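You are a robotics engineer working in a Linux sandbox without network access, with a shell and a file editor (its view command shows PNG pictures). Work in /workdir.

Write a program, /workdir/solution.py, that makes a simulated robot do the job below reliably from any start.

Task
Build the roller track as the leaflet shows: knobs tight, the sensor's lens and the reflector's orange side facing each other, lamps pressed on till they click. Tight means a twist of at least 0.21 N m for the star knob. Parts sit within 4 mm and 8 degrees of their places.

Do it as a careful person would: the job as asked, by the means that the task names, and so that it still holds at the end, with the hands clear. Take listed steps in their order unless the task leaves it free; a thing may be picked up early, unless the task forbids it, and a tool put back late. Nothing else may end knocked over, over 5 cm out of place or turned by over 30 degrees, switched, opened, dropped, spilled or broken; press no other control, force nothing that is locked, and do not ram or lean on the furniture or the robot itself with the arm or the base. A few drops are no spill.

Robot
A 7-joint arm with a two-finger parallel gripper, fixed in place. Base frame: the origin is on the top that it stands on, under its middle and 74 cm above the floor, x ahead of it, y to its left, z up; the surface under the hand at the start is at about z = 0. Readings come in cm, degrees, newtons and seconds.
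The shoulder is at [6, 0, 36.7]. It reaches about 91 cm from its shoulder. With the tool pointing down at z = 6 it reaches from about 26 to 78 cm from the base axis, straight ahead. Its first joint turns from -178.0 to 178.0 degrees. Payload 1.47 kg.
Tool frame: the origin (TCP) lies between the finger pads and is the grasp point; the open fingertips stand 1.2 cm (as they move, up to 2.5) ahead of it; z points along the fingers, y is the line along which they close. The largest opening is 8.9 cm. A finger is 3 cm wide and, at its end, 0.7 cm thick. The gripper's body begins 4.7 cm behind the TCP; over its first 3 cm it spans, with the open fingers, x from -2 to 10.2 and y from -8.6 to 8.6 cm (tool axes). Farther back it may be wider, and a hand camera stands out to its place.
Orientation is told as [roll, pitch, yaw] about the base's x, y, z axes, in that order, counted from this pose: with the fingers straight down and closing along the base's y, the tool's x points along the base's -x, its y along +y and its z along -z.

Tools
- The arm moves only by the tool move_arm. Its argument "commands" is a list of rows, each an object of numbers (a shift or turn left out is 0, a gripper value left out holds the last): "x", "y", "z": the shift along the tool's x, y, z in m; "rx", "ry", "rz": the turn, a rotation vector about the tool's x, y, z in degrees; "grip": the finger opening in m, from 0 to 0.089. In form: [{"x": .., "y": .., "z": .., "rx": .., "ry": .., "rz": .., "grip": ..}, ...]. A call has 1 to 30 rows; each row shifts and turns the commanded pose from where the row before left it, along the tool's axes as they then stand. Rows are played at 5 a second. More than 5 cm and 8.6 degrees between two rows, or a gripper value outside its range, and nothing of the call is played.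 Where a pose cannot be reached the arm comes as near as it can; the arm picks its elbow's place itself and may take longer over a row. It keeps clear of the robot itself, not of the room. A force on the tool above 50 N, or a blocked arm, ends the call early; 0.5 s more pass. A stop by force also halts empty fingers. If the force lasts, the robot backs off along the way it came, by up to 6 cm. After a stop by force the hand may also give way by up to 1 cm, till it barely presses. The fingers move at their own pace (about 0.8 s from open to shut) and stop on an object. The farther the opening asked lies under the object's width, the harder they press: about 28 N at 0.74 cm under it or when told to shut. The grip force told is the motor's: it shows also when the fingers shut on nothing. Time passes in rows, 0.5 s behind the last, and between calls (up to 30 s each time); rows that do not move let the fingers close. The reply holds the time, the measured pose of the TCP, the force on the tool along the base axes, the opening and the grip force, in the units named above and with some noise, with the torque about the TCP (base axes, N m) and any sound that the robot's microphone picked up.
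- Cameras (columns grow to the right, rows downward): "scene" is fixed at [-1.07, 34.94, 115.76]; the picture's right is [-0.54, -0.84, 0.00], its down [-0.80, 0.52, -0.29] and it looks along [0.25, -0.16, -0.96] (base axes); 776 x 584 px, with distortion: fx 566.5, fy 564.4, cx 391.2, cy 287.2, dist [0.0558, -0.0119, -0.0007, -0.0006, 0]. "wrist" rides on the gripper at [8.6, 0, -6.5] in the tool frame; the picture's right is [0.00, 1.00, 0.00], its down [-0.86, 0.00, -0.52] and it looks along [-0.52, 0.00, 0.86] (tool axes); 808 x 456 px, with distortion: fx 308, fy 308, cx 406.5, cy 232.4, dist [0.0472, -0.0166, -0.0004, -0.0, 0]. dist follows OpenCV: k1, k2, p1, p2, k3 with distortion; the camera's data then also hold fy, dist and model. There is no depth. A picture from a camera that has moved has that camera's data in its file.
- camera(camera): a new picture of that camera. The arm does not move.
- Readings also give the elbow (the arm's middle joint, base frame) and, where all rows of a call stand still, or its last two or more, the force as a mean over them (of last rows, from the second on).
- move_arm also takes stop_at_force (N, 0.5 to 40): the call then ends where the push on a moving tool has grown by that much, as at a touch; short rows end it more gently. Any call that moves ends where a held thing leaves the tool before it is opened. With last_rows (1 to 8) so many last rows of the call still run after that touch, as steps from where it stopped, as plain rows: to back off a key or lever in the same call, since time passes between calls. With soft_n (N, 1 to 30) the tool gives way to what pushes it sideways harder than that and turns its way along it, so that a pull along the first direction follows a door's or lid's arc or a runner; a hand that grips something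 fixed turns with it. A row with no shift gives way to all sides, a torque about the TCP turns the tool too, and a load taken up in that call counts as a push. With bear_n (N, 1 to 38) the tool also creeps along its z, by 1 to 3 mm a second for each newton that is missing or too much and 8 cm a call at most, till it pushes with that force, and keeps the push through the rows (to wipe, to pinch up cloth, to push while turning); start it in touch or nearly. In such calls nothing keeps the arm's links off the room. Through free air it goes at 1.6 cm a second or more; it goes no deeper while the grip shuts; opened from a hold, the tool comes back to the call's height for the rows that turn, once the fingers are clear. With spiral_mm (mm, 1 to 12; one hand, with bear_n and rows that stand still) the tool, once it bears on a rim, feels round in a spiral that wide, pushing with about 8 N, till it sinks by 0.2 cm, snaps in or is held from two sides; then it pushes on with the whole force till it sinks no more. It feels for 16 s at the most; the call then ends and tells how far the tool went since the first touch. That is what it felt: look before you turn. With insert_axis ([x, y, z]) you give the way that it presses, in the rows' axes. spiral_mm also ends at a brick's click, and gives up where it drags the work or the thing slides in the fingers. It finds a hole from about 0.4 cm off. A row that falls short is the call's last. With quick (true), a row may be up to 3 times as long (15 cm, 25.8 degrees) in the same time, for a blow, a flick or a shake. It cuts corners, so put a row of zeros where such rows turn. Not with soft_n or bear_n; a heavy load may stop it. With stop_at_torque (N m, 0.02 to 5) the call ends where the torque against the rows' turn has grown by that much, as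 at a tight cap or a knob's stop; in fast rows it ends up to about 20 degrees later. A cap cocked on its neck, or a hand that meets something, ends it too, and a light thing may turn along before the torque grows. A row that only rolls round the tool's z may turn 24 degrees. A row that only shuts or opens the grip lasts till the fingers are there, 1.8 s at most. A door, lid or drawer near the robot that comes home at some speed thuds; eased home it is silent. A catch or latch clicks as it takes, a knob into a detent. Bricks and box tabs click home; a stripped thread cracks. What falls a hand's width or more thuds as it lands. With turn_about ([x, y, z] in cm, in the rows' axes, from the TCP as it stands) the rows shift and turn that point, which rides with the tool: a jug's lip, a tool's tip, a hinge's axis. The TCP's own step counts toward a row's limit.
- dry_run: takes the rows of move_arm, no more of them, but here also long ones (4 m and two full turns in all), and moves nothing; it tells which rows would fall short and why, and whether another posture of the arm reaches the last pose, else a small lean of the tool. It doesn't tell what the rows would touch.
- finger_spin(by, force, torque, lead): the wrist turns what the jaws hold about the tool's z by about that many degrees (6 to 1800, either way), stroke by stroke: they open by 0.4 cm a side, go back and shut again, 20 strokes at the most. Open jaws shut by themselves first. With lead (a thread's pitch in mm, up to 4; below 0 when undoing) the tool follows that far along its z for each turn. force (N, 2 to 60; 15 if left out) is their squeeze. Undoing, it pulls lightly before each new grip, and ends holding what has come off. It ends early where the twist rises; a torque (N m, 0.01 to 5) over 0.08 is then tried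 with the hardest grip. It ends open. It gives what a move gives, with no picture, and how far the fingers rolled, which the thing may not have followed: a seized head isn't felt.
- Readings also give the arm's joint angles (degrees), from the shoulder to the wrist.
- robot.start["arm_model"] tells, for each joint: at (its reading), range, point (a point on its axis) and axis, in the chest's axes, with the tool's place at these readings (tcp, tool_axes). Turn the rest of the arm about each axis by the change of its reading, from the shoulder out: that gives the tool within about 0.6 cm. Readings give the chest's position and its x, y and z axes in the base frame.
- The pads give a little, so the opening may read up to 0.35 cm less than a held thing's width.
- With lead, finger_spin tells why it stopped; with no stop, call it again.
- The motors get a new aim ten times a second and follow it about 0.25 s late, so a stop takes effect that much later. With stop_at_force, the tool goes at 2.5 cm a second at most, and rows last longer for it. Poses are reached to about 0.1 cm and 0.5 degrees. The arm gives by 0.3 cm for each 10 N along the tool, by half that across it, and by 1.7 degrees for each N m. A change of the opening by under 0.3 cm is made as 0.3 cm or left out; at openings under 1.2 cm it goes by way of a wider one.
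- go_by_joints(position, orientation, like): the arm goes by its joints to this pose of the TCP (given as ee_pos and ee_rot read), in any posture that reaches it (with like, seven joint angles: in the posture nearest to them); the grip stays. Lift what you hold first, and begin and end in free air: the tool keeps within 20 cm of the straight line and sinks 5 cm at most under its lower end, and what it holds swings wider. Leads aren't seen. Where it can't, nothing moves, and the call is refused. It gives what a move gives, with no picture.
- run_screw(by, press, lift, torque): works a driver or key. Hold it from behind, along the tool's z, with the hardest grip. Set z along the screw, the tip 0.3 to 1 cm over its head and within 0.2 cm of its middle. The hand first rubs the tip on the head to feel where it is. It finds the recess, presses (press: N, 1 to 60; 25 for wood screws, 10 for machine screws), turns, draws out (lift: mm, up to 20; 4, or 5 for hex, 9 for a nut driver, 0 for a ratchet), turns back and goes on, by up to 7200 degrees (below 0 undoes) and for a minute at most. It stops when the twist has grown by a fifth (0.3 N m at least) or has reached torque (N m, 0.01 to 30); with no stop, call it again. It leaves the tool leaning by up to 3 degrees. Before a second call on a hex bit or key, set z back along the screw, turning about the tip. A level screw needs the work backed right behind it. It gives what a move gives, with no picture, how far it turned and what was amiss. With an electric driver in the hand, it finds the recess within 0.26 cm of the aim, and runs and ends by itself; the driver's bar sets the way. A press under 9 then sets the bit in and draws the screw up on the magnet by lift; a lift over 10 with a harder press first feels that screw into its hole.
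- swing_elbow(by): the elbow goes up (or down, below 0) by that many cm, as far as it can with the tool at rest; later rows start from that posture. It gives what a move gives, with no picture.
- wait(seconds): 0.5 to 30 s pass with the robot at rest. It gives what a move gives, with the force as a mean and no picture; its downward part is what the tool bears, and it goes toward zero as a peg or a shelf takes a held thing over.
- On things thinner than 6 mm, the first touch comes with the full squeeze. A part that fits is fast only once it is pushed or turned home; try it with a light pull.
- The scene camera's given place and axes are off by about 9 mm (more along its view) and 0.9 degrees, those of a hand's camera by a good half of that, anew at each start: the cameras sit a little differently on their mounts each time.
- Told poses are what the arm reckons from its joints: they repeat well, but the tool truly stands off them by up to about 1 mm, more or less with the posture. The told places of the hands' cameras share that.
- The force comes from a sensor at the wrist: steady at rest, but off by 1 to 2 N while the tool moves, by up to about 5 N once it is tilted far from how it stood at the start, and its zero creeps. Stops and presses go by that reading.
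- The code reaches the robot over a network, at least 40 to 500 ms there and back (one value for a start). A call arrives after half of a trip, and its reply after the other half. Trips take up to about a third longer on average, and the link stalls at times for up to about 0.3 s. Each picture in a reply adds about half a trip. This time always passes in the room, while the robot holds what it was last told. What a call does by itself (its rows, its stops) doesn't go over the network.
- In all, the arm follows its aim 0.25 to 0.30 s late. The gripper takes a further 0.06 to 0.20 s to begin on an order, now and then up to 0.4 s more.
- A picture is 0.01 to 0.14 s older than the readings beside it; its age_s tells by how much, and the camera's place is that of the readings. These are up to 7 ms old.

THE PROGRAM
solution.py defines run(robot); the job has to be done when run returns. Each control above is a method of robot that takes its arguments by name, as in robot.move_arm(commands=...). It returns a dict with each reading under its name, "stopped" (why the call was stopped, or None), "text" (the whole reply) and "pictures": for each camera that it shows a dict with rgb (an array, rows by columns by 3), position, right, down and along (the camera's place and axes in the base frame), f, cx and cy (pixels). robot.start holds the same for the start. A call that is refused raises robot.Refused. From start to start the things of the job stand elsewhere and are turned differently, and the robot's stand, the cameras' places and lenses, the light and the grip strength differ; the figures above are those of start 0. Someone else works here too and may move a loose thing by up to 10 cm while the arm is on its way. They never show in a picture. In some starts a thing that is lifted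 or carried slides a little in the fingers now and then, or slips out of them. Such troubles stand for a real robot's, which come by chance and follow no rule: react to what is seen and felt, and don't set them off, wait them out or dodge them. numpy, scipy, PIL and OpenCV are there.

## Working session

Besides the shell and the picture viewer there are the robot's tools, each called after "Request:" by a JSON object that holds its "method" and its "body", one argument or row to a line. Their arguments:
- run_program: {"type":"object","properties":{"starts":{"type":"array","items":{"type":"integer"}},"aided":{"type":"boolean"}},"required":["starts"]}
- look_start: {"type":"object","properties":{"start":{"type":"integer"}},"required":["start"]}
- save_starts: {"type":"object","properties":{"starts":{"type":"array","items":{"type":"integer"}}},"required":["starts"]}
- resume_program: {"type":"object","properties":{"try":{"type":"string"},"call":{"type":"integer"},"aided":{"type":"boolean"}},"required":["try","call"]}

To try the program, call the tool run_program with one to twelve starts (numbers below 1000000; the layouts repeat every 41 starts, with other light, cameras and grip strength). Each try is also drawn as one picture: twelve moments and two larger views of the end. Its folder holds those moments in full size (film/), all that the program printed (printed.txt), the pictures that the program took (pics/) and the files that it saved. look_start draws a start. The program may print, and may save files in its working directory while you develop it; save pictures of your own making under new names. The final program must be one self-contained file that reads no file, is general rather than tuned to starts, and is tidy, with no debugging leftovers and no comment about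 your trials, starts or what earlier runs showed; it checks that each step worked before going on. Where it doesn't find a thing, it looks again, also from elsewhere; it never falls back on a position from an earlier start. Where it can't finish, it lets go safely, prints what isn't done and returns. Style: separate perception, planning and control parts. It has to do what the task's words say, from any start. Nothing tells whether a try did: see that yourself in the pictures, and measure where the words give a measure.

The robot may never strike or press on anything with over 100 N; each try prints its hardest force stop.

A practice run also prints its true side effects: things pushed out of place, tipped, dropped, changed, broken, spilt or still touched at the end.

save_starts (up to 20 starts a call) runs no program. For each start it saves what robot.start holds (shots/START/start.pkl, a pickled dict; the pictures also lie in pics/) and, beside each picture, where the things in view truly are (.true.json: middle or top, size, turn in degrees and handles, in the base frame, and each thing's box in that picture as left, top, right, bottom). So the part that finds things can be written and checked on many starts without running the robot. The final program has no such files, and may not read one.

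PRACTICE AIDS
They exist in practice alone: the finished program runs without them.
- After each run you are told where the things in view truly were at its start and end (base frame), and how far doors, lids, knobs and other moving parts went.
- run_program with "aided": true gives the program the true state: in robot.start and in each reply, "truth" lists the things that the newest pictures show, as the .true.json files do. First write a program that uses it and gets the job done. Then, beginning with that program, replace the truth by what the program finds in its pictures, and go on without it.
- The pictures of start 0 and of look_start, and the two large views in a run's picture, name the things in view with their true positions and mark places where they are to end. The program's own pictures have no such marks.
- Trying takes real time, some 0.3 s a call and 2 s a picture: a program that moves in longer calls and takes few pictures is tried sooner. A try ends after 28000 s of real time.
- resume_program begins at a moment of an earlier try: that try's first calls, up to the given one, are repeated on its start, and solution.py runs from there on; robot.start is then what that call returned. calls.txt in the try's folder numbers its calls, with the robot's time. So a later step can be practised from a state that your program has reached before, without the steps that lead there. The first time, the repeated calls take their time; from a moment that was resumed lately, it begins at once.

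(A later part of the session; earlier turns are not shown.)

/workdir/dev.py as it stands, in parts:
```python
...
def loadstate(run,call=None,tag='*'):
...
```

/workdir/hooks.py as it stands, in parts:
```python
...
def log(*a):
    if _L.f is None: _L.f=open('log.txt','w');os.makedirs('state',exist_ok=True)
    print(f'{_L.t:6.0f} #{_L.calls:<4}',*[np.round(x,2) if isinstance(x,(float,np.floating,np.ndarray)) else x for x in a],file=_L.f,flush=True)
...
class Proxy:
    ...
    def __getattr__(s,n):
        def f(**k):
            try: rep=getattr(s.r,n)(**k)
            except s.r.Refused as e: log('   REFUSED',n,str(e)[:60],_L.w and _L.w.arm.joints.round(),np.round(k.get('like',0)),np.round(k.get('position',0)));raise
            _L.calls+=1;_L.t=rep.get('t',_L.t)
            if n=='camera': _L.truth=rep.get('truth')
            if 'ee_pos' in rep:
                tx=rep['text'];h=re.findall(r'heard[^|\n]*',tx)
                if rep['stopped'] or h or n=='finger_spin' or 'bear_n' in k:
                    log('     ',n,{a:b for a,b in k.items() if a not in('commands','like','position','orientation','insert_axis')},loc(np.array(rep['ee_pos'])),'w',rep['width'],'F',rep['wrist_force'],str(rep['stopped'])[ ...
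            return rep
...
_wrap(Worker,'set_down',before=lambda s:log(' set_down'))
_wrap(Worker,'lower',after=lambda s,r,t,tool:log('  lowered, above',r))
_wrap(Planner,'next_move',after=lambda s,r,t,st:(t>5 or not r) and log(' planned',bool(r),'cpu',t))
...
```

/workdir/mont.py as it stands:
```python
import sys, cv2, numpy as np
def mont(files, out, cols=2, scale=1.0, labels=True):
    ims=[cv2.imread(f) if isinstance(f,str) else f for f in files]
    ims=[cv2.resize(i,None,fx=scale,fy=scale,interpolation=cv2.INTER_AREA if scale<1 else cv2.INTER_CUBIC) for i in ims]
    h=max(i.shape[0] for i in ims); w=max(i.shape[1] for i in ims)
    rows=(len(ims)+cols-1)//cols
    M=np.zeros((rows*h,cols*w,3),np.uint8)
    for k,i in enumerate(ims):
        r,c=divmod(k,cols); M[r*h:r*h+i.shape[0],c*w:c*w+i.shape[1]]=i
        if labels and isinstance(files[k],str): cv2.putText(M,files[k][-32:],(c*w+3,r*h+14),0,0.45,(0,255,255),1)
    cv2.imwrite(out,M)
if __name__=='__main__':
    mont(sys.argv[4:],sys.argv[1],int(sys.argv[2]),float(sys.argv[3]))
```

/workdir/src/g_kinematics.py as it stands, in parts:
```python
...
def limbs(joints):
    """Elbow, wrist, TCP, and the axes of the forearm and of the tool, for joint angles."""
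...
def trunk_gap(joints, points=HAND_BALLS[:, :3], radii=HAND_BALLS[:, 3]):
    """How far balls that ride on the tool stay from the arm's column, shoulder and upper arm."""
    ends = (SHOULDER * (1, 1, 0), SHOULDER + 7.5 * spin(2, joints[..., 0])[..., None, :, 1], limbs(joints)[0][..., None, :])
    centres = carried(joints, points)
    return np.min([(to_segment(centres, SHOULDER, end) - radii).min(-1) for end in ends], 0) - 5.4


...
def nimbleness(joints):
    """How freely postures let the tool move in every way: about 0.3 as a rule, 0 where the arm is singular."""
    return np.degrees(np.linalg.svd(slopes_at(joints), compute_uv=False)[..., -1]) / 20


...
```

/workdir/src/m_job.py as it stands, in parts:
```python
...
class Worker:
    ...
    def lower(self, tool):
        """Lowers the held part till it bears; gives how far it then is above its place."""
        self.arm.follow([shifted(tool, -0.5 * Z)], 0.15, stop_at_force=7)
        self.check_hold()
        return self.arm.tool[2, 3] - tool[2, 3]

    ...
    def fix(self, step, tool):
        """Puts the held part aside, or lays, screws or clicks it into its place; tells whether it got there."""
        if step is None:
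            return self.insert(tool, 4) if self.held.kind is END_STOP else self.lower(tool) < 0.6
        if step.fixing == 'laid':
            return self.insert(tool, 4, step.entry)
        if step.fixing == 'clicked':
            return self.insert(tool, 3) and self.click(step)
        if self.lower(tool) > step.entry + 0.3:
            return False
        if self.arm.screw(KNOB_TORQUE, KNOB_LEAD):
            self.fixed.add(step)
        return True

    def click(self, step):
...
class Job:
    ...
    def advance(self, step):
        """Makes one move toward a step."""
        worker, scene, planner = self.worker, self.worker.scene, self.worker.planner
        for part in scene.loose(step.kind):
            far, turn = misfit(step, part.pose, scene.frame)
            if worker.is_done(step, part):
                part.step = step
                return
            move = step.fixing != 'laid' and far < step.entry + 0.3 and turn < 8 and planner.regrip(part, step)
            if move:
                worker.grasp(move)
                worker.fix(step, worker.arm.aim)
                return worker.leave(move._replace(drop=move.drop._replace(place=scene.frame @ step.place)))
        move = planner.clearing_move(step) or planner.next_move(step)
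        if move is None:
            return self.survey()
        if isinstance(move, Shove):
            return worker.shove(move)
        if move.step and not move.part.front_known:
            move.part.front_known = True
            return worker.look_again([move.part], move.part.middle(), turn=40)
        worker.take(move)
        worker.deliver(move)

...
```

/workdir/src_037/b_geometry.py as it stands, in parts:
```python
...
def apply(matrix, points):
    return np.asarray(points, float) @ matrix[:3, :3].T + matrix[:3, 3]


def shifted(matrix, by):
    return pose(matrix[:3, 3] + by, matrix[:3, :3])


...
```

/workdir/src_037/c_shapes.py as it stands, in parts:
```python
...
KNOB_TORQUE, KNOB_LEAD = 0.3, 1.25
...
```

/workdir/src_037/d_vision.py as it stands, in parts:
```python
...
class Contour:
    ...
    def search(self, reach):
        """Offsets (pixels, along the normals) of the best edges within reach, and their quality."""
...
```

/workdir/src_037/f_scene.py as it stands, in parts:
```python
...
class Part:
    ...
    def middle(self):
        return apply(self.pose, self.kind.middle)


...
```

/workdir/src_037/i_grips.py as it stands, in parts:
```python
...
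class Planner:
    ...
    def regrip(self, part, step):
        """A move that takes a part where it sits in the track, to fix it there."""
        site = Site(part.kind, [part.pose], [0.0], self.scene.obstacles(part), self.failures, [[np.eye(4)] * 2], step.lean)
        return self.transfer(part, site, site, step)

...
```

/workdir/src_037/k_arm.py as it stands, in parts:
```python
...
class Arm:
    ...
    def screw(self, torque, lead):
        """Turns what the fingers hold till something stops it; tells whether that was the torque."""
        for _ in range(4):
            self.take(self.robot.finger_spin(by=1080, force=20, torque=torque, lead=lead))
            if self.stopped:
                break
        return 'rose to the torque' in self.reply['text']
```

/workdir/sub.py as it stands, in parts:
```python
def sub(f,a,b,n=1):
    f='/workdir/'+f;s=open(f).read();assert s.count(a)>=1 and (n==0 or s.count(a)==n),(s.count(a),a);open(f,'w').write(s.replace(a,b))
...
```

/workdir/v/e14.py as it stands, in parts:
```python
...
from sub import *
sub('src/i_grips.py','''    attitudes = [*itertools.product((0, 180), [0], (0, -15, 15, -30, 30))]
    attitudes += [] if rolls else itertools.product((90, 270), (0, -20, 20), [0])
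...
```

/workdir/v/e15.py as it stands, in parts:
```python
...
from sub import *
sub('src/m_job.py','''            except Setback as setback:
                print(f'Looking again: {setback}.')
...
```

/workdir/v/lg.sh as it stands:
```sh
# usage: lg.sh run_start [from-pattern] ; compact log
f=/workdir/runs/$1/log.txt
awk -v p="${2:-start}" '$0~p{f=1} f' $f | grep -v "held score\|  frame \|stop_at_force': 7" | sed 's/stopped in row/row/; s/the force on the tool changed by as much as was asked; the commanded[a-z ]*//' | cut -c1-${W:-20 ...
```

```bash
cd /workdir && grep -l "no room for the strokes" runs/*/log.txt; awk '$2=="#660"{f=1} $2=="#720"{f=0} f' runs/037_start92/log.txt | grep "held score\|  frame " | cut -c1-200; cat > v/t32.py <<'E'
from dev import *
import glob
for f in sorted(glob.glob('runs/03[2-7]*/log.txt')):
    run=f.split('/')[1];L=open(f).read().split('\n');last=None
    for i,l in enumerate(L):
        if 'lowered, above' in l: last=(int(re.search(r'#(\d+)',l)[1]),l.split()[-1])
        if 'finger_spin' in l and last:
            p=np.array(re.search(r'\} \[(.*?)\]',l)[1].split(),float)
            if p[0]<0:
                d,sc=loadstate(run,last[0],'look');j=d['joints']
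                ends=[re.sub(r'.*F \[.*?\] ','',x)[:22] for x in L[i:i+4] if 'finger_spin' in x]
                print(run,last,p[:2].round(),limbs(j)[2].round(),j.round(),'nimble %.2f'%nimbleness(j),'trunk %.1f'%trunk_gap(j),len(ends),ends[-1])
            last=None
E
./py v/t32.py
```

```text
runs/034_start18/log.txt
runs/037_start92/log.txt
  2016 #666    held score 0.41 shift [0.07 0.   0.  ] turn [-0.04  0.6   0.  ] 
  2016 #666    frame [-0.03  0.16  0.03] [ 0.02 -0.01  0.03]
  2019 #668    held score 0.5 shift [ 0.   -0.   -0.02] turn [ 0.03 -0.17 -0.  ] 
  2019 #668    frame [-0.04  0.29  0.03] [ 0.03 -0.01  0.03]
  2023 #670    held score 0.63 shift [ 0.   -0.   -0.06] turn [ 0.02  0.74 -0.  ] 
  2023 #670    frame [-0.13  0.13  0.03] [ 0.03 -0.    0.05]
  2032 #674    held score 0.39 shift [ 0.02  0.01 -0.01] turn [-0.06  1.07  0.  ] 
  2032 #674    frame [-0.05 -0.03 -0.  ] [-0.  0.  0.]
  2035 #676    held score 0.54 shift [ 0.02 -0.   -0.08] turn [ 0.01 -0.5  -0.  ] 
  2035 #676    frame [-0.05 -0.05 -0.01] [-0.    0.    0.01]
  2039 #678    held score 0.6 shift [-0.01 -0.    0.02] turn [ 0.06 -0.25 -0.  ] 
  2039 #678    frame [-0.05 -0.08 -0.01] [-0.    0.    0.01]
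  2045 #682    held score 0.56 shift [ 0.02 -0.    0.06] turn [ 0.03  1.56 -0.  ] 
  2045 #682    frame [-0.04 -0.04 -0.  ] [-0.  0.  0.]
  2073 #694    held score 0.1 shift [-0.01 -0.   -0.01] turn [-0.    0.51 -0.  ] 
  2076 #696    held score 0.19 shift [ 0.06 -0.    0.03] turn [-0.01 -1.23 -0.  ] 
  2080 #698    held score 0.2 shift [0.12 0.   0.03] turn [0.   0.69 0.  ] 
  2088 #702    held score 0.14 shift [ 0.02  0.   -0.  ] turn [ 0.01  0.17 -0.  ] 
  2091 #704    held score 0.19 shift [-0.  0. -0.] turn [-0.   -0.82  0.  ] 
  2095 #706    held score 0.24 shift [ 0.    0.   -0.01] turn [0.   1.37 0.  ] 
  2103 #710    held score 0.13 shift [0.01 0.   0.01] turn [ 0.  -0.4  0. ] 
  2106 #712    held score 0.16 shift [0. 0. 0.] turn [ 0.  -0.3  0. ] 
  2110 #714    held score 0.2 shift [0.02 0.   0.  ] turn [ 0.01 -0.11 -0.  ] 
032_start2 (853, '0.71') [-10.  15.] [23. 24. 13.] [ 56.  -8.  -0. 165.   1.  23.   5.] nimble 0.28 trunk 18.8 3 the twist at the wrist
032_start2 (919, '0.57') [-10. -12.] [23. -3. 14.] [  67.  -15.  -64.  163.  149.  -27. -137.] nimble 0.14 trunk 6.4 3 the twist at the wrist
032_start22 (711, '0.59') [-10.  15.] [23. 19. 13.] [ 72. -18. -30. 173. -22.  24.  24.] nimble 0.30 trunk 14.7 3 the twist at the wrist
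032_start22 (757, '0.82') [-10. -12.] [22. -8. 14.] [  76.   14. -114.  161. -149.  -26.  133.] nimble 0.13 trunk 7.2 3 the twist at the wrist
032_start7 (499, '0.7') [-10.  15.] [23. 24. 13.] [ 56.  -8.  -0. 164.   0.  24.   5.] nimble 0.29 trunk 19.1 3 the twist at the wrist
032_start7 (549, '0.71') [-10. -12.] [23. -3. 13.] [  71.  -15.  -69.  162.  149.  -27. -139.] nimble 0.13 trunk 6.6 3 the twist at the wrist
033_start16 (833, '0.68') [-10.  15.] [23. 24. 13.] [ 55.  -8.   1. 165.   0.  24.   6.] nimble 0.30 trunk 18.9 3 the twist at the wrist
033_start16 (882, '0.66') [-10. -12.] [22. -3. 13.] [  63.  -16.  -58.  165.  146.  -26. -134.] nimble 0.15 trunk 5.8 3 the twist at the wrist
033_start19 (576, '0.78') [-10.  15.] [22. 24. 13.] [ 55.  -8.   0. 165.   0.  23.   6.] nimble 0.29 trunk 18.8 3 the twist at the wrist
033_start21 (473, '0.76') [-10.  15.] [22. 29. 13.] [ 62.  -2.  -1. 158.  -0.  21.  10.] nimble 0.25 trunk 22.6 3 the twist at the wrist
033_start21 (521, '0.8') [-10. -12.] [22.  2. 13.] [  81.  -15.  -60.  164.  149.  -26. -140.] nimble 0.14 trunk 6.0 3 the twist at the wrist
033_start23 (589, '0.72') [-10.  15.] [22. 19. 13.] [ 73. -18. -30. 172. -21.  25.  24.] nimble 0.30 trunk 14.9 3 the twist at the wrist
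033_start23 (635, '0.72') [-10. -12.] [22. -8. 13.] [  68.   15. -105.  160. -148.  -28.  134.] nimble 0.13 trunk 7.8 3 the twist at the wrist
033_start24 (446, '0.79') [-10.  15.] [22. 24. 13.] [ 55.  -9.   1. 166.   0.  21.   6.] nimble 0.27 trunk 18.4 3 the twist at the wrist
033_start24 (494, '0.67') [-10. -12.] [22. -3. 13.] [  68.  -15.  -65.  163.  148.  -27. -137.] nimble 0.14 trunk 6.3 3 the twist at the wrist
033_start27 (507, '0.76') [-10.  15.] [22. 24. 13.] [ 56.  -9.  -1. 167.  -0.  20.   6.] nimble 0.26 trunk 18.3 3 the twist at the wrist
033_start27 (555, '0.59') [-10. -12.] [23. -3. 14.] [  64.  -16.  -60.  164.  147.  -26. -135.] nimble 0.15 trunk 6.1 3 the twist at the wrist
033_start5 (608, '0.81') [-10.  15.] [22. 29. 13.] [ 65.  -2.  -5. 158.  -0.  22.  10.] nimble 0.26 trunk 22.6 3 the twist at the wrist
033_start5 (730, '0.65') [-10. -12.] [22.  2. 13.] [  83.  -15.  -62.  163.  148.  -27. -140.] nimble 0.14 trunk 6.0 3 the twist at the wrist
034_start10 (586, '0.67') [-10.  15.] [23. 24. 13.] [ 56.  -9.  -0. 165.   0.  23.   6.] nimble 0.28 trunk 18.8 3 the twist at the wrist
034_start10 (632, '0.69') [-10. -12.] [23. -3. 13.] [  66.  -15.  -62.  163.  148.  -26. -136.] nimble 0.14 trunk 6.2 3 the twist at the wrist
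034_start11 (672, '0.74') [-10.  15.] [23. 24. 13.] [ 56.  -8.  -0. 165.  -0.  22.   5.] nimble 0.28 trunk 18.8 3 the twist at the wrist
034_start11 (723, '0.66') [-10. -12.] [23. -3. 13.] [  70.  -15.  -67.  162.  149.  -27. -138.] nimble 0.13 trunk 6.5 3 the twist at the wrist
034_start14 (501, '0.87') [-10.  15.] [22. 24. 13.] [ 56.  -9.  -0. 167.  -1.  20.   7.] nimble 0.26 trunk 18.3 3 the twist at the wrist
034_start14 (548, '0.8') [-10. -12.] [23. -3. 13.] [  64.  -16.  -60.  164.  147.  -26. -134.] nimble 0.15 trunk 6.0 3 the twist at the wrist
034_start15 (571, '0.67') [-10.  15.] [23. 34. 13.] [ 63.   6.   1. 149.  -1.  25.   5.] nimble 0.29 trunk 26.3 3 the twist at the wrist
034_start15 (621, '0.46') [-10. -12.] [22.  7. 13.] [ 118.   16. -107.  161. -146.  -28.  140.] nimble 0.14 trunk 7.5 3 the twist at the wrist
034_start17 (510, '0.69') [-10.  15.] [22. 24. 13.] [ 56.  -9.  -1. 165.   0.  23.   6.] nimble 0.28 trunk 18.8 3 the twist at the wrist
034_start17 (560, '0.62') [-10. -12.] [23. -3. 14.] [  65.  -16.  -60.  164.  147.  -27. -136.] nimble 0.15 trunk 6.1 3 the twist at the wrist
034_start18 (444, '0.8') [-10.  15.] [23. 24. 13.] [ 56.  -9.  -1. 166.  -0.  22.   6.] nimble 0.27 trunk 18.6 4 the wrist has no room 
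034_start18 (480, '0.03') [-10.  15.] [22. 24. 21.] [ 54. -23.   2. 161.   0.  43.   6.] nimble 0.50 trunk 19.0 2 the twist at the wrist
034_start18 (532, '0.66') [-10. -12.] [23. -3. 13.] [  66.  -15.  -62.  163.  148.  -26. -136.] nimble 0.14 trunk 6.2 3 the twist at the wrist
036_start46 (446, '0.8') [-10.  15.] [22. 29. 13.] [ 64.  -2.  -4. 159.  -0.  21.  10.] nimble 0.25 trunk 22.5 3 the twist at the wrist
036_start46 (494, '0.61') [-10. -12.] [22.  2. 13.] [  79.  -16.  -58.  165.  147.  -26. -138.] nimble 0.15 trunk 5.8 3 the twist at the wrist
036_start55 (470, '0.7') [-10.  15.] [23. 24. 14.] [ 56.  -9.   0. 166.  -1.  21.   7.] nimble 0.27 trunk 18.5 3 the twist at the wrist
036_start55 (525, '0.73') [-10. -12.] [23. -3. 13.] [  66.  -15.  -63.  163.  148.  -26. -136.] nimble 0.14 trunk 6.2 3 the twist at the wrist
036_start57 (429, '0.57') [-10.  15.] [23. 24. 14.] [ 56.  -9.  -0. 166.   0.  22.   5.] nimble 0.27 trunk 18.6 3 the twist at the wrist
036_start57 (478, '0.69') [-10. -12.] [23. -3. 13.] [  68.  -15.  -64.  163.  148.  -27. -137.] nimble 0.14 trunk 6.3 3 the twist at the wrist
036_start60 (459, '0.68') [-10.  15.] [22. 24. 13.] [ 56.  -9.  -0. 166.   0.  22.   5.] nimble 0.28 trunk 18.6 3 the twist at the wrist
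036_start60 (539, '0.69') [-10. -12.] [22. -3. 14.] [  63.  -16.  -58.  164.  146.  -27. -133.] nimble 0.16 trunk 5.9 3 the twist at the wrist
036_start61 (470, '0.64') [-10.  15.] [23. 19. 13.] [ 72. -19. -30. 172. -22.  24.  24.] nimble 0.31 trunk 14.7 3 the twist at the wrist
036_start61 (519, '0.7') [-10. -12.] [22. -8. 13.] [  70.   13. -107.  160. -150.  -26.  135.] nimble 0.12 trunk 7.6 3 the twist at the wrist
036_start62 (445, '0.79') [-10.  15.] [22. 29. 13.] [ 66.  -2.  -6. 159.  -0.  21.  11.] nimble 0.25 trunk 22.5 3 the twist at the wrist
036_start62 (493, '0.71') [-10. -12.] [22.  2. 13.] [  84.  -15.  -63.  163.  150.  -26. -141.] nimble 0.14 trunk 6.1 3 the twist at the wrist
036_start64 (517, '0.82') [-10.  15.] [23. 19. 13.] [ 73. -18. -31. 173. -22.  24.  24.] nimble 0.30 trunk 14.7 3 the twist at the wrist
036_start64 (563, '0.76') [-10. -12.] [23. -8. 14.] [  66.   14. -103.  159. -149.  -28.  134.] nimble 0.13 trunk 8.1 3 the twist at the wrist
036_start66 (445, '0.72') [-10.  15.] [23. 29. 14.] [ 66.  -2.  -6. 157.  -0.  23.  10.] nimble 0.27 trunk 22.9 3 the twist at the wrist
036_start66 (490, '0.65') [-10. -12.] [23.  2. 13.] [  85.  -15.  -65.  162.  150.  -27. -142.] nimble 0.14 trunk 6.3 3 the twist at the wrist
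036_start67 (480, '0.6') [-10.  15.] [22. 29. 13.] [ 62.  -1.  -1. 157.  -1.  24.  11.] nimble 0.28 trunk 23.0 3 the twist at the wrist
036_start67 (533, '0.63') [-10. -12.] [23.  2. 13.] [  83.  -15.  -63.  163.  150.  -27. -141.] nimble 0.14 trunk 6.2 3 the twist at the wrist
036_start69 (484, '0.69') [-10.  15.] [22. 24. 13.] [ 55.  -9.   1. 166.  -2.  21.   7.] nimble 0.27 trunk 18.5 3 the twist at the wrist
036_start69 (532, '0.74') [-10. -12.] [22. -3. 13.] [  66.  -16.  -61.  164.  147.  -26. -135.] nimble 0.15 trunk 6.0 3 the twist at the wrist
036_start70 (445, '0.79') [-10.  15.] [22. 34. 13.] [ 72.   5.  -7. 149.   2.  25.   2.] nimble 0.28 trunk 26.1 3 the twist at the wrist
036_start70 (494, '0.71') [-10. -12.] [22.  7. 13.] [ 108.  -14.  -72.  161.  148.  -26. -134.] nimble 0.13 trunk 7.4 3 the twist at the wrist
037_start104 (575, '0.77') [-10.  15.] [23. 19. 13.] [ 26. -19.  31. 173.  23.  23.  -6.] nimble 0.30 trunk 13.5 3 the twist at the wrist
037_start104 (640, '0.79') [-10. -12.] [23. -8. 13.] [  68.   14. -106.  160. -147.  -27.  132.] nimble 0.13 trunk 7.7 3 the twist at the wrist
037_start83 (794, '0.77') [-10.  15.] [23. 24. 13.] [ 56.  -9.   0. 166.  -0.  22.   6.] nimble 0.28 trunk 18.6 3 the twist at the wrist
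037_start83 (859, '0.59') [-10. -12.] [22. -3. 13.] [  67.  -16.  -64.  163.  148.  -27. -137.] nimble 0.14 trunk 6.1 3 the twist at the wrist
037_start86 (579, '0.65') [-10.  15.] [33.  1. 13.] [  3. -14.  -1. 170.  -1.  22.  -2.] nimble 0.30 trunk 16.3 3 the twist at the wrist
037_start86 (627, '0.69') [-10. -12.] [ 14. -18.  13.] [  20.   13.  -98.  157. -150.  -27.  129.] nimble 0.12 trunk 9.0 3 the twist at the wrist
037_start88 (494, '0.71') [-10.  15.] [22. 29. 13.] [ 66.  -2.  -6. 158.  -0.  23.  11.] nimble 0.27 trunk 22.8 3 the twist at the wrist
037_start88 (544, '0.59') [-10. -12.] [22.  2. 13.] [  81.  -16.  -60.  164.  148.  -26. -139.] nimble 0.15 trunk 5.9 3 the twist at the wrist
037_start90 (471, '0.62') [-10.  15.] [23. 34. 14.] [ 63.   5.   1. 148.  -0.  25.   4.] nimble 0.29 trunk 26.4 3 the twist at the wrist
037_start90 (568, '0.75') [-10. -12.] [23.  7. 14.] [ 117.   15. -106.  160. -147.  -28.  141.] nimble 0.14 trunk 7.8 3 the twist at the wrist
037_start92 (625, '0.75') [-10.  15.] [23. 24. 13.] [ 56.  -8.  -1. 166.   0.  22.   5.] nimble 0.28 trunk 18.7 3 the twist at the wrist
037_start92 (754, '0.61') [-10. -12.] [23. -3. 14.] [  72.  -19.  -66.  164.  142.  -29. -149.] nimble 0.16 trunk 6.4 1 the arm has no room fo
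037_start94 (537, '0.8') [-10.  15.] [22. 29. 13.] [ 66.  -2.  -5. 158.  -2.  22.  12.] nimble 0.26 trunk 22.7 3 the twist at the wrist
037_start94 (587, '0.58') [-10. -12.] [23.  2. 14.] [  82.  -15.  -61.  163.  149.  -26. -140.] nimble 0.14 trunk 6.1 3 the twist at the wrist
037_start95 (646, '0.9') [-10.  15.] [23. 24. 13.] [ 56. -10.  -1. 167.  -1.  20.   6.] nimble 0.26 trunk 18.3 3 the twist at the wrist
037_start95 (702, '0.71') [-10. -12.] [23. -3. 13.] [  68.  -15.  -66.  162.  148.  -27. -138.] nimble 0.14 trunk 6.4 3 the twist at the wrist
037_start97 (495, '0.73') [-10.  15.] [22. 34. 13.] [ 67.   5.  -2. 150.   0.  22.   4.] nimble 0.26 trunk 25.7 3 the twist at the wrist
037_start97 (543, '0.61') [-10. -12.] [23.  7. 14.] [ 122.   15. -112.  162. -146.  -27.  139.] nimble 0.14 trunk 7.3 3 the twist at the wrist
037_start99 (487, '0.74') [-10.  15.] [22. 24. 13.] [ 56.  -9.   0. 166.   1.  22.   5.] nimble 0.27 trunk 18.5 3 the twist at the wrist
037_start99 (558, '0.65') [-10. -12.] [22. -3. 13.] [  65.  -16.  -60.  164.  147.  -26. -135.] nimble 0.15 trunk 6.0 3 the twist at the wrist
```

```bash
cd /workdir && cat > v/e17.py <<'E'
from sub import *
sub('src/m_job.py','''        if self.lower(tool) > step.entry + 0.3:
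            return False
        if self.arm.screw(KNOB_TORQUE, KNOB_LEAD):
            self.fixed.add(step)
        return True
''','''        if self.lower(tool) > step.entry + 0.8:
            return False
        if self.arm.screw(KNOB_TORQUE, KNOB_LEAD):
            self.fixed.add(step)
        else:
            self.planner.failures.append(tool)
        return True
''')
sub('src/m_job.py','''            move = step.fixing != 'laid' and far < step.entry + 0.3 and turn < 8 and planner.regrip(part, step)
''','''            move = step.fixing != 'laid' and far < step.entry + 0.3 and turn < 10 and planner.regrip(part, step)
''')
sub('src/i_grips.py','''        """A move that takes a part where it sits in the track, to fix it there."""
''','''        """A move that takes a part where it sits in the track, square on its stud or post, to fix it there."""
        goal = self.scene.frame @ step.place
        part.pose = shifted(goal, (part.middle() - apply(goal, part.kind.middle)) * Z)
''')
E
PYTHONPATH=. python3 v/e17.py; W=230 bash v/lg.sh 037_start84 "ADVANCE end stop" | grep -v finger_spin | head -90
```

```text
   541 #277  ADVANCE end stop
   541 #277   MOVE end stop at [22.  35.5  4.3] -> end stop lean 0,0 cost 0.0,0.2,0.5 op 2.2,2.2 ways 2
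   547 #281    refit approach end stop score 0.99 moved [0.02 0.21] err [-0.02 -0.15  0.  ]
   553 #283    grasped w 0.4
   560 #285    FAULT injected end stop [21.37 11.28 19.67]
   562 #286        move_arm {} [21.38 11.2  19.69] w 2.4 F [0.1, 0.3, -0.1] None ['heard: thud'] [] 
   565 #288  SETBACK the end stop slipped out of the fingers  []
   566 #289   look_again ['end stop'] [21.38 11.21  2.01]
   582 #301    search 5 views cpu 4.47 [('end stop', [17.8, 13.3, 0.2], -0.0, 0.7)]  []
   582 #301  ADVANCE end stop
   582 #301   MOVE SHOVE top=True end stop at [17.8 13.3  0.2] by [-0.6  6.   0. ] lean 0 cost 1.5
   618 #305    refit approach end stop score 0.61 moved [0.02 0.4 ] err [-0.1  -0.06  0.01]
   626 #307        move_arm {'bear_n': 5, 'soft_n': 3} [17.87 13.32  2.81] w 0.0 F [-1.3, 0.3, 4.3] None [] [] 111.4] elbow: [25.79, 10.09, 56.5] joints allow a turn about the tool's z of: [100.0, -330.0] chest position: [-0.0, 0.
   631 #308        move_arm {'bear_n': 5, 'soft_n': 12} [17.25 19.8   2.81] w 0.0 F [0.6, -2.6, 5.7] None [] [] elbow: [25.31, 13.11, 55.28] joints allow a turn about the tool's z of: [90.0, -330.0] chest position: [-0.0, 0.01, 36
   636 #309   look_again ['end stop'] [17.24 19.24  0.2 ]
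   652 #322    search 5 views cpu 1.16 [('end stop', [17.8, 19.4, 0.2], -0.0, 0.64)]  []
   652 #322  ADVANCE end stop
   652 #322   planned True cpu 56.83
   652 #322   MOVE SHOVE top=True end stop at [17.8 19.4  0.2] by [-0.4  3.   0. ] lean 0 cost 1.5
   687 #326    refit approach end stop score 0.54 moved [0.02 0.27] err [-0.1   0.97  0.  ]
   695 #328        move_arm {'bear_n': 5, 'soft_n': 3} [17.78 19.37  2.83] w 0.0 F [-1.8, -0.9, 5.1] None [] [] -62.8] elbow: [25.79, 12.4, 55.19] joints allow a turn about the tool's z of: [280.0, -150.0] chest position: [-0.0, 0
   698 #329        move_arm {'bear_n': 5, 'soft_n': 12} [17.4  22.74  2.83] w 0.0 F [0.9, -2.6, 5.6] None [] [] lbow: [25.51, 13.79, 54.39] joints allow a turn about the tool's z of: [270.0, -150.0] chest position: [-0.0, 0.01, 36
   702 #330   look_again ['end stop'] [17.43 22.37  0.21]
   718 #342    search 5 views cpu 4.05 [('end stop', [17.9, 20.3, 0.2], -0.0, 0.7)]  []
   718 #342  ADVANCE end stop
   718 #342   MOVE end stop at [17.9 20.3  0.2] -> [24. 35.  6.] lean 0,60 cost 5.4,1.8,20.4 op 8.8,7.8 ways 2
   727 #345    refit approach end stop score 0.64 moved [0.05 0.23] err [-0.03 -0.    0.  ]
   735 #348        move_arm {'stop_at_force': 6} [18.   23.38  1.69] w 7.6 F [0.1, 0.5, 0.7] row 5: [] [] 
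   737 #349    grasped w 7.0
   756 #361    lowered, above 0.27
   762 #364    refit as_left end stop score 0.0 moved [0.25 1.31] 
   762 #364  SETBACK the end stop does not sit as it should  [('end stop', array([23.4, 35.5,  5.6]))]
   762 #364   look_again ['end stop'] [23.4  35.45  5.58]
   782 #379    search 5 views cpu 2.5 [('end stop', [26.1, 35.6, 1.6], 0.38, 0.69)]  []
   782 #379  ADVANCE end stop
   782 #379   planned True cpu 44.64
   782 #379   MOVE SHOVE top=False end stop at [26.1 35.6  1.6] by [ 0.1 -3.   0. ] lean 20 cost 0.8
   818 #383    refit approach end stop score 0.69 moved [0.07 0.58] err [-0.03 -0.09  0.07]
   831 #386   look_again ['end stop'] [26.27 32.54  1.66]
   847 #398    search 5 views cpu 3.24 [('end stop', [27.2, 33.7, 0.5], 0.0, 0.61)]  []
   847 #398  ADVANCE end stop
   847 #398   planned True cpu 42.02
   847 #398   MOVE SHOVE top=True end stop at [27.2 33.7  0.5] by [2.9 0.6 0. ] lean 0 cost 1.5
   884 #402    refit approach end stop score 0.55 moved [0.06 0.58] err [ 0.06 -0.08 -0.11]
   891 #404        move_arm {'bear_n': 5, 'soft_n': 3} [27.36 33.82  3.28] w 0.0 F [-1.3, -0.6, 5.4] None [] []  elbow: [29.49, 17.4, 42.21] joints allow a turn about the tool's z of: [350.0, -30.0] chest position: [-0.0, 0.01, 36
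   894 #405        move_arm {'bear_n': 5, 'soft_n': 12} [30.69 34.5   2.82] w 0.0 F [-1.7, -0.1, 5.0] None [] []  elbow: [29.72, 17.79, 33.4] joints allow a turn about the tool's z of: [330.0, -20.0] chest position: [-0.0, 0.01, 3
   899 #406   look_again ['end stop'] [30.17 34.36  0.47]
   917 #417    search 3 views cpu 6.64 [('end stop', [29.7, 34.4, 0.2], -0.0, 0.56)]  []
   917 #417    search 3 views cpu 10.37 [('end stop', [29.7, 34.4, 0.1], 0.03, 0.58)]  []
   917 #417  ADVANCE end stop
   917 #417   MOVE end stop at [29.7 34.4  0.1] -> [24. 35.  6.] lean 1,60 cost 7.5,0.3,17.3 op 8.8,7.8 ways 2
   940 #421    refit approach end stop score 0.58 moved [0.06 0.19] err [-0.05 -0.1  -0.05]
   950 #425    grasped w 7.0
   964 #432        move_arm {'stop_at_force': 10} [22.26 36.55 14.91] w 6.96 F [-3.2, 1.6, -1.0] row 10: the arm was blocked; the commanded pose is now the measured one [] [] 
   964 #432  SETBACK the end stop did not get to its place  []
   966 #433   set_down
   980 #442    lowered, above 1.04
   998 #443        move_arm {'bear_n': 10, 'spiral_mm': 4} [22.26 34.08  7.23] w 7.0 F [-1.9, 1.8, 4.6] None [] [] 0.0, -240.0] the tool went since the first touch: [0.02, -0.12, -0.27] chest position: [-0.0, 0.01, 36.72] chest ax
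  1010 #451    lowered, above 0.79
  1027 #452        move_arm {'bear_n': 10, 'spiral_mm': 4} [22.32 34.28  7.25] w 6.96 F [3.1, 1.1, 4.0] None [] [] 170.0, -240.0] the tool went since the first touch: [-0.01, 0.08, 0.0] chest position: [-0.0, 0.01, 36.72] chest ax
  1039 #460    lowered, above 0.78
  1056 #461        move_arm {'bear_n': 10, 'spiral_mm': 4} [22.38 34.24  7.24] w 6.96 F [1.3, -0.1, 3.6] None [] [] 170.0, -240.0] the tool went since the first touch: [-0.01, 0.01, 0.0] chest position: [-0.0, 0.01, 36.72] chest a
  1068 #464        move_arm {} [22.44 34.38  7.26] w 8.48 F [2.2, 1.1, -0.8] None ['heard: thud'] [] 
  1072 #465  SETBACK the end stop was left where the hand was  [('end stop', array([23.8, 35.7,  6.4]))]
  1072 #465   look_again ['end stop'] [23.75 35.67  6.37]
  1088 #478    search 5 views cpu 4.13 [('end stop', [29.4, 35.0, 0.2], -0.0, 0.63)]  []
  1088 #478  ADVANCE end stop
  1088 #478   MOVE end stop at [29.4 35.   0.2] -> [24. 35.  6.] lean 0,60 cost 5.4,0.3,24.6 op 8.8,7.8 ways 2
  1098 #482    refit approach end stop score 0.58 moved [0.02 0.39] err [-0.04 -0.04  0.02]
  1104 #483        move_arm {'stop_at_force': 10} [29.78 31.99  3.21] w 8.88 F [0.0, 0.1, 0.9] row 17: [] [] 
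  1104 #483  SETBACK the fingers did not get to the end stop  [('end stop', array([29.4, 35. ,  0.2]))]
  1107 #484   look_again ['end stop'] [29.43 34.98  0.23]
  1118 #493    search 3 views cpu 0.58 [('end stop', [29.4, 35.0, 0.2], -0.0, 0.64)]  []
  1118 #493  ADVANCE end stop
  1118 #493   MOVE end stop at [29.4 35.   0.2] -> [24. 35.  6.] lean 0,60 cost 5.4,5.3,24.6 op 8.8,7.8 ways 2
  1126 #497    refit approach end stop score 0.58 moved [0.05 0.38] err [-0.04 -0.02  0.02]
  1130 #498        move_arm {'stop_at_force': 10} [29.76 31.99  3.21] w 8.88 F [0.9, 0.8, 0.2] row 17: [] [] 
  1130 #498  SETBACK the fingers did not get to the end stop  [('end stop', array([29.4, 35. ,  0.2]))]
  1134 #499   look_again ['end stop'] [29.44 35.01  0.23]
  1145 #508    search 3 views cpu 0.61 [('end stop', [29.4, 34.9, 0.2], -0.0, 0.62)]  []
  1145 #508  ADVANCE end stop
  1145 #508   MOVE end stop at [29.4 34.9  0.2] -> [24. 35.  6.] lean 12,61 cost 7.5,2.7,26.5 op 8.8,7.8 ways 2
  1153 #512    refit approach end stop score 0.57 moved [0.02 0.3 ] err [-0.03 -0.07 -0.01]
  1158 #513  SETBACK the fingers did not get to the end stop  [('end stop', array([29.5, 35. ,  0.2]))]
  1162 #514   look_again ['end stop'] [29.45 34.96  0.2 ]
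  1172 #523    search 3 views cpu 0.69 [('end stop', [29.4, 35.0, 0.2], -0.0, 0.63)]  []
  1172 #523  ADVANCE end stop
  1172 #523   MOVE end stop at [29.4 35.   0.2] -> [24. 35.  6.] lean 0,60 cost 5.4,11.3,24.6 op 8.8,7.8 ways 2
  1180 #527    refit approach end stop score 0.57 moved [0.03 0.39] err [-0.05 -0.05  0.02]
  1185 #528        move_arm {'stop_at_force': 10} [29.81 32.01  3.26] w 8.88 F [1.2, 1.0, 0.6] row 16: [] [] 
```

```bash
cd /workdir && W=230 bash v/lg.sh 037_start100 "ADVANCE far guide" | grep -v finger_spin | head -70; cat v/t23.py v/t8.py
```

```text
   671 #305  ADVANCE far guide rail
   671 #305   MOVE guide rail at [ 11.3 -25.2   1.2] -> far guide rail lean 0,0 cost 0.3,0.4,1.3 op 2.1,2.1 ways 2
   677 #308    refit approach guide rail score 0.92 moved [0.03 0.41] err [ 0.04 -0.02 -0.02]
   684 #310    grasped w 0.29
   686 #311        move_arm {'stop_at_force': 15} [ 16.75 -23.43   8.2 ] w 0.0 F [0.0, 0.3, -0.1] row 9: the held thing left the tool; the commanded pose is now the measured one [] [] 
   686 #311  SETBACK the guide rail slipped out of the fingers  []
   690 #313   look_again ['guide rail'] [ 16.75 -23.43   2.  ]
   710 #327    search 5 views cpu 3.24 [('guide rail', [11.4, -25.6, 1.2], 1.0, 0.88)]  []
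   710 #327  ADVANCE far guide rail
   710 #327   MOVE guide rail at [ 11.4 -25.6   1.2] -> far guide rail lean 0,0 cost 0.3,0.4,1.3 op 2.1,2.1 ways 2
   723 #332    refit approach guide rail score 0.94 moved [0.09 0.54] err [-0.01  0.   -0.01]
   729 #334    grasped w 0.29
   735 #336    FAULT injected guide rail [ 12.91 -22.75  26.09]
   739 #339  SETBACK the guide rail slipped out of the fingers  []
   740 #340   look_again ['guide rail'] [ 12.92 -22.76   2.  ]
   763 #357    search 5 views cpu 7.07 [('guide rail', [7.6, -30.2, 0.9], -0.61, 0.83)]  []
   763 #357  ADVANCE far guide rail
   763 #357   planned True cpu 38.35
   763 #357   MOVE SHOVE top=True guide rail at [  7.6 -30.2   0.9] by [-0.3 -6.   0. ] lean 0 cost 1.5
   800 #361    refit approach guide rail score 0.85 moved [0.05 0.36] err [-0.    0.02  0.07]
   807 #363        move_arm {'bear_n': 5, 'soft_n': 3} [  7.66 -30.33   5.39] w 0.0 F [-1.5, 1.2, 5.3] None [] []  59.3] elbow: [20.41, -8.49, 61.31] joints allow a turn about the tool's z of: [160.0, -280.0] chest position: [0.0,
   812 #364        move_arm {'bear_n': 5, 'soft_n': 12} [  7.34 -36.84   3.85] w 0.0 F [0.3, 0.3, 0.0] None [] [] 0, 16.2, 51.2] elbow: [21.31, -11.9, 59.3] joints allow a turn about the tool's z of: [170.0, -270.0] chest position
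   817 #365   look_again ['guide rail'] [  7.33 -36.24   0.83]
   833 #377    search 5 views cpu 3.1 [('guide rail', [7.7, -32.6, 0.4], -0.88, 0.87)]  []
   833 #377  ADVANCE far guide rail
   833 #377   planned True cpu 75.83
   833 #377   MOVE SHOVE top=True guide rail at [  2.4 -31.1   1.2] by [0. 3. 0.] lean 0 cost 1.5
   870 #382    refit approach guide rail score 0.96 moved [0.6  1.98] err [ 0.02 -0.01 -0.02]
   878 #384        move_arm {'bear_n': 5, 'soft_n': 3} [  2.42 -31.62   4.83] w 0.0 F [-1.1, 1.3, 5.8] None [] [] -124.0] elbow: [18.19, -10.0, 62.0] joints allow a turn about the tool's z of: [350.0, -100.0] chest position: [0.0,
   881 #385        move_arm {'bear_n': 5, 'soft_n': 12} [  2.58 -28.17   3.74] w 0.0 F [0.2, 0.2, 0.4] None [] []  5.7, -119.0] elbow: [19.29, -9.11, 61.71] joints allow a turn about the tool's z of: [350.0, -100.0] chest position
   886 #386   look_again ['guide rail'] [  2.57 -28.67   1.17]
   903 #399    search 4 views cpu 21.51 [('guide rail', [3.6, -32.1, 0.3], -0.91, 0.54)]  []
   903 #399    search 4 views cpu 6.42 [('guide rail', [2.5, -31.6, 1.2], 1.0, 0.79)]  []
   903 #399  ADVANCE far guide rail
   903 #399   planned True cpu 46.6
   903 #399   MOVE SHOVE top=True guide rail at [  7.7 -32.6   0.4] by [-0.1 -3.   0. ] lean 0 cost 1.5
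   939 #402    refit approach guide rail score 0.83 moved [0.11 0.33] err [ 0.03  0.01 -0.04]
   947 #404        move_arm {'bear_n': 5, 'soft_n': 3} [  7.79 -32.5    4.68] w 0.0 F [-0.3, 0.2, 4.7] None [] [] , 58.2] elbow: [20.8, -9.91, 60.51] joints allow a turn about the tool's z of: [160.0, -280.0] chest position: [0.0,
   950 #405        move_arm {'bear_n': 5, 'soft_n': 12} [  7.7  -35.85   4.67] w 0.0 F [0.5, 1.6, 4.9] None [] []  54.1] elbow: [20.71, -11.41, 59.9] joints allow a turn about the tool's z of: [170.0, -280.0] chest position: [0.0,
   954 #406   look_again ['guide rail'] [  7.63 -35.46   0.36]
   970 #418    search 5 views cpu 0.85 [('guide rail', [7.8, -35.8, 0.4], -0.88, 0.85)]  []
   970 #418  ADVANCE far guide rail
   970 #418   MOVE guide rail at [  2.5 -31.6   1.2] -> far guide rail lean 0,0 cost 0.3,0.4,1.3 op 2.1,2.1 ways 4
   980 #423    refit approach guide rail score 0.94 moved [0.07 0.64] err [ 0.06  0.   -0.01]
   986 #425    grasped w 0.29
  1010 #436    lowered, above 0.05
  1015 #439    refit as_left guide rail score 0.9 moved [0.09 0.45] err [ 0.    0.04 -0.02]
  1015 #439  ADVANCE near guide rail
  1015 #439   planned True cpu 28.59
  1015 #439   MOVE SHOVE top=True guide rail at [  7.8 -35.8   0.4] by [0.5 6.  0. ] lean 0 cost 1.5
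  1050 #443    refit approach guide rail score 0.58 moved [0.34 0.74] err [0.17 0.1  0.15]
  1058 #445        move_arm {'bear_n': 5, 'soft_n': 3} [  8.12 -35.66   4.6 ] w 0.0 F [-0.7, 0.8, 4.6] None [] [] 122.2] elbow: [21.11, -11.2, 59.79] joints allow a turn about the tool's z of: [340.0, -100.0] chest position: [0.0,
  1063 #446        move_arm {'bear_n': 5, 'soft_n': 12} [  8.68 -29.13   4.61] w 0.0 F [-0.2, -1.9, 6.2] None [] []  -114.1] elbow: [21.3, -8.51, 60.8] joints allow a turn about the tool's z of: [340.0, -110.0] chest position: [0.
  1068 #447   look_again ['guide rail'] [  8.5  -29.58   0.35]
  1090 #463    search 5 views cpu 1.03 [('guide rail', [8.5, -29.1, 0.2], -0.85, 0.98)]  []
  1090 #463  ADVANCE near guide rail
  1090 #463   MOVE SHOVE top=False guide rail at [  8.5 -29.1   0.2] by [-3.  -0.1  0. ] lean 0 cost 0.0
  1128 #468    refit approach guide rail score 0.97 moved [0.09 0.73] err [0.03 0.05 0.02]
  1141 #471   look_again ['guide rail'] [  5.45 -29.21   0.24]
  1153 #480    search 4 views cpu 1.09 [('guide rail', [4.5, -29.1, 0.3], -0.85, 0.97)]  []
  1153 #480  ADVANCE near guide rail
  1153 #480   MOVE SHOVE top=False guide rail at [  4.5 -29.1   0.3] by [-3. -0.  0.] lean 0 cost 0.0
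  1189 #483    refit approach guide rail score 0.97 moved [0.1  0.78] err [-0.07  0.02  0.04]
  1202 #486   look_again ['guide rail'] [  1.36 -29.2    0.26]
  1218 #497    search 4 views cpu 1.15 [('guide rail', [0.3, -29.1, 0.3], -0.85, 0.94)]  []
  1218 #497  ADVANCE near guide rail
  1218 #497   MOVE SHOVE top=False guide rail at [  0.3 -29.1   0.3] by [-3. -0.  0.] lean 0 cost 0.0
  1252 #500    refit approach guide rail score 0.97 moved [0.04 0.18] err [0.08 0.08 0.04]
  1266 #503   look_again ['guide rail'] [ -2.7  -29.08   0.25]
  1281 #514    search 4 views cpu 0.94 [('guide rail', [-3.7, -29.0, 0.2], -0.85, 0.87)]  []
from dev import *
d,sc=loadstate('034_start18',602,'advance');pl=Planner(sc);p=sc.loose(REFLECTOR)[0];F=sc.frame
print((inverse(F)@p.pose).round(2), (inverse(F)@pose(sc.backdrop.centre[-1],sc.backdrop.axes[-1])).round(1))
src=pl.source(p);print('ways',len(src.ways));t=time.time();print(src.any_station() and 'station',time.time()-t)
print('min gap',Room(sc.obstacles(p)).gaps(apply(p.pose,p.kind.points)).min())
n=0
for g in grips(REFLECTOR):
    pr=src.prospects(g)
    if pr.min()<np.inf:
        tool=src.places[pr.argmin()]@g.tool;gap=src.room.hand_gap([tool],g.width)
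        if gap>0: n+=1;print(round(g.width,1),round(g.cost,1),int(angle_between(tool[:3,2],-Z)),round(gap,2),(inverse(F)@tool)[:3,2],len(easy_postures(tool)),src.empty_way(src.places[0],tool,g.width)[0])
print(n)
t=time.time();m=pl.shove(p);print(m and (m.place[:3,3]-p.pose[:3,3]),time.time()-t)
ims=[render(sc.solid(),apply(F,e),p.middle()) for e in((15,-12,45),(12,-50,30))];cv2.imwrite('v/a.png',np.concatenate(ims,1))
from dev import *
run,c0,c1=sys.argv[1],int(sys.argv[2]),int(sys.argv[3]);spot=np.array(eval(sys.argv[4]),float);R=int(sys.argv[5]) if len(sys.argv)>5 else 210
d,sc=loadstate(run,c1,'look');vs=loadviews(run,c0,c1)
for t in vs[0].truth:
    q=apply(inverse(sc.frame),np.array(t['centre']))
    if length(q-spot)<20: print(t['name'],q,{k:v for k,v in t.items() if k not in('name','centre','box','boxes')})
ims=[]
for v in vs:
    im=cv2.convertScaleAbs(cv2.resize(np.ascontiguousarray(v.rgb[:,:,::-1]),None,fx=1.5,fy=1.5,interpolation=cv2.INTER_CUBIC),alpha=1.3)
    ims.append(cropat(v,im,apply(sc.frame,spot),1.5,R))
while len(ims)%3: ims.append(ims[0]*0)
cv2.imwrite('v/a.png',np.vstack([np.hstack(ims[i:i+3]) for i in range(0,len(ims),3)]))
```

```bash
cd /workdir; for f in runs/03[2-7]*/log.txt; do awk -v r=$(basename $(dirname $f)) '/FAULT injected/{inj=1} /grasped w/{inj=0} /held thing left/{l=$0} /slipped out/{ if(!inj){ split(l,a,"[][]"); printf "%s %s %s %s at [%s]\n", r,$1,$5,$6,a[2]}; l=""}' $f; done
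```

```text
033_start16 362 steel roller at [15.   35.89 10.35]
033_start16 895 end stop at [ 0.4  -3.99  9.25]
033_start16 1788 star knob at [-17.65 -52.14   5.61]
033_start5 2176 star knob at [ -4.53 -25.55  24.16]
033_start5 2231 star knob at [ -1.17 -32.87  13.5 ]
034_start8 446 steel roller at [27.87 33.36  6.76]
036_start60 1542 star knob at [-24.07 -51.04  11.39]
036_start66 1644 reflector slipped at [ 13.7  -16.01  19.89]
037_start100 266 steel roller at [-0.68 34.45  8.59]
037_start100 686 guide rail at [ 16.75 -23.43   8.2 ]
037_start104 349 steel roller at [ 1.99 14.76 16.04]
037_start104 2110 reflector slipped at [ 18.05 -18.57  19.54]
037_start83 1348 brake roller at [  6.35 -10.27  17.29]
037_start83 1621 star knob at [-26.99  34.18   6.46]
037_start86 652 brake roller at [ 0.23 36.09  6.32]
037_start86 686 brake roller at [ 0.21 36.17 10.01]
037_start90 633 guide rail at [ 10.08 -30.54  10.7 ]
037_start92 416 steel roller at [-28.9   30.32   5.99]
037_start92 617 brake roller at [-8.96 36.13 16.66]
037_start92 933 guide rail at [-33.54  30.48   6.75]
037_start95 216 steel roller at [-7.93 36.36  7.23]
037_start95 689 end stop at [16.67 34.83  4.78]
037_start95 736 end stop at [17.92 33.46 15.9 ]
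037_start95 1752 star knob at [-29.13 -49.61   6.6 ]
```

```bash
cd /workdir && W=230 bash v/lg.sh 037_start100 "#514 " | grep -v "finger_spin\|bear_n" | grep "MOVE\|search\|SURVEY\|planned\|SETB\|END" | head -60; ./py v/t8.py 037_start84 466 478 "(28,35,1)"
```

```text
  1281 #514    search 4 views cpu 0.94 [('guide rail', [-3.7, -29.0, 0.2], -0.85, 0.87)]  []
  1281 #514   MOVE SHOVE top=False guide rail at [ -3.7 -29.    0.2] by [ 3.  -0.5  0. ] lean 20 cost 1.4
  1345 #531    search 4 views cpu 0.83 [('guide rail', [-0.5, -29.7, 0.2], -0.85, 0.86)]  []
  1345 #531   MOVE SHOVE top=False guide rail at [ -0.5 -29.7   0.2] by [-3.  0.  0.] lean 0 cost 0.0
  1409 #548    search 4 views cpu 1.01 [('guide rail', [-4.6, -29.6, 0.2], -0.85, 0.95)]  []
  1409 #548   MOVE SHOVE top=True guide rail at [ -4.6 -29.6   0.2] by [ 3.  -0.5  0. ] lean 0 cost 1.7
  1443 #551  SETBACK the star knob is not where it was  [('star knob', array([ -5.9, -41.1,   2.7]))]
  1460 #564    search 4 views cpu 1.35 [('star knob', [-5.8, -42.0, 2.7], -0.0, 0.82)]  []
  1460 #564   MOVE SHOVE top=True guide rail at [ -4.6 -29.7   0.2] by [ 3.  -0.5  0. ] lean 0 cost 1.7
  1526 #583    search 4 views cpu 3.58 [('guide rail', [-3.5, -30.6, 0.2], -0.85, 0.98)]  []
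  1526 #583   MOVE SHOVE top=False guide rail at [ -3.5 -30.6   0.2] by [ 3.  -0.1  0. ] lean 0 cost 0.5
  1590 #601    search 4 views cpu 1.1 [('guide rail', [-0.3, -30.8, 0.2], -0.85, 0.98)]  []
  1590 #601   MOVE SHOVE top=False guide rail at [ -0.3 -30.8   0.2] by [-2.9  0.9  0. ] lean 0 cost 0.0
  1656 #619    search 4 views cpu 1.19 [('guide rail', [-3.4, -29.9, 0.2], -0.85, 0.94)]  []
  1656 #619   MOVE SHOVE top=False guide rail at [ -3.4 -29.9   0.2] by [-3.   0.1  0. ] lean 0 cost 0.0
  1716 #635    search 4 views cpu 1.21 [('guide rail', [-7.4, -29.7, 0.2], -0.85, 0.98)]  []
  1716 #635   MOVE SHOVE top=True guide rail at [ -7.4 -29.7   0.2] by [ 3.  -0.5  0. ] lean 0 cost 1.8
  1785 #654    search 4 views cpu 3.23 [('guide rail', [-6.3, -30.7, 0.2], -0.85, 0.98)]  []
  1785 #654   planned True cpu 26.6
  1785 #654   MOVE SHOVE top=False guide rail at [ -6.3 -30.7   0.2] by [ 3.  -0.1  0. ] lean 0 cost 1.4
  1851 #673    search 4 views cpu 0.63 [('guide rail', [-3.0, -31.0, 0.2], -0.85, 0.96)]  []
  1851 #673   MOVE SHOVE top=False guide rail at [ -3.  -31.    0.2] by [-2.8  1.   0. ] lean 0 cost 0.0
  1912 #690    search 4 views cpu 0.64 [('guide rail', [-6.1, -30.0, 0.2], -0.85, 0.98)]  []
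  1912 #690   MOVE SHOVE top=True guide rail at [ -6.1 -30.    0.2] by [ 3.  -0.5  0. ] lean 0 cost 1.7
  1978 #709    search 4 views cpu 1.93 [('guide rail', [-5.0, -30.9, 0.2], -0.85, 0.98)]  []
  1978 #709   planned True cpu 25.33
  1978 #709   MOVE SHOVE top=False guide rail at [ -5.  -30.9   0.2] by [ 3.  -0.1  0. ] lean 0 cost 0.6
  2042 #729    search 4 views cpu 0.64 [('guide rail', [-1.7, -31.2, 0.2], -0.85, 0.97)]  []
  2042 #729   MOVE SHOVE top=False guide rail at [ -1.7 -31.2   0.2] by [-2.8  1.   0. ] lean 0 cost 0.0
  2102 #747    search 4 views cpu 0.69 [('guide rail', [-4.8, -30.2, 0.2], -0.85, 0.95)]  []
  2102 #747   MOVE SHOVE top=False guide rail at [ -4.8 -30.2   0.2] by [0.5 3.  0. ] lean 0 cost 0.1
  2162 #763    search 4 views cpu 0.7 [('guide rail', [-4.1, -27.1, 0.2], -0.85, 0.97)]  []
  2162 #763   MOVE SHOVE top=False guide rail at [ -4.1 -27.1   0.2] by [-0.6 -2.9  0. ] lean 20 cost 1.1
  2227 #781    search 4 views cpu 0.68 [('guide rail', [-4.9, -30.4, 0.2], -0.85, 0.97)]  []
  2227 #781   MOVE SHOVE top=True guide rail at [ -4.9 -30.4   0.2] by [ 3.  -0.4  0. ] lean 0 cost 1.8
  2294 #800    search 4 views cpu 1.98 [('guide rail', [-4.2, -31.1, 0.2], -0.85, 0.98)]  []
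  2300 #801  END frame [32.55  9.06  0.  ] 0.04
end stop [29.48 35.03  0.21] {'size': [0.4, 17.6, 7.0], 'yaw': 96.0, 'tilt': 90, 'foot_top_z': [0.0, 0.4]}
```

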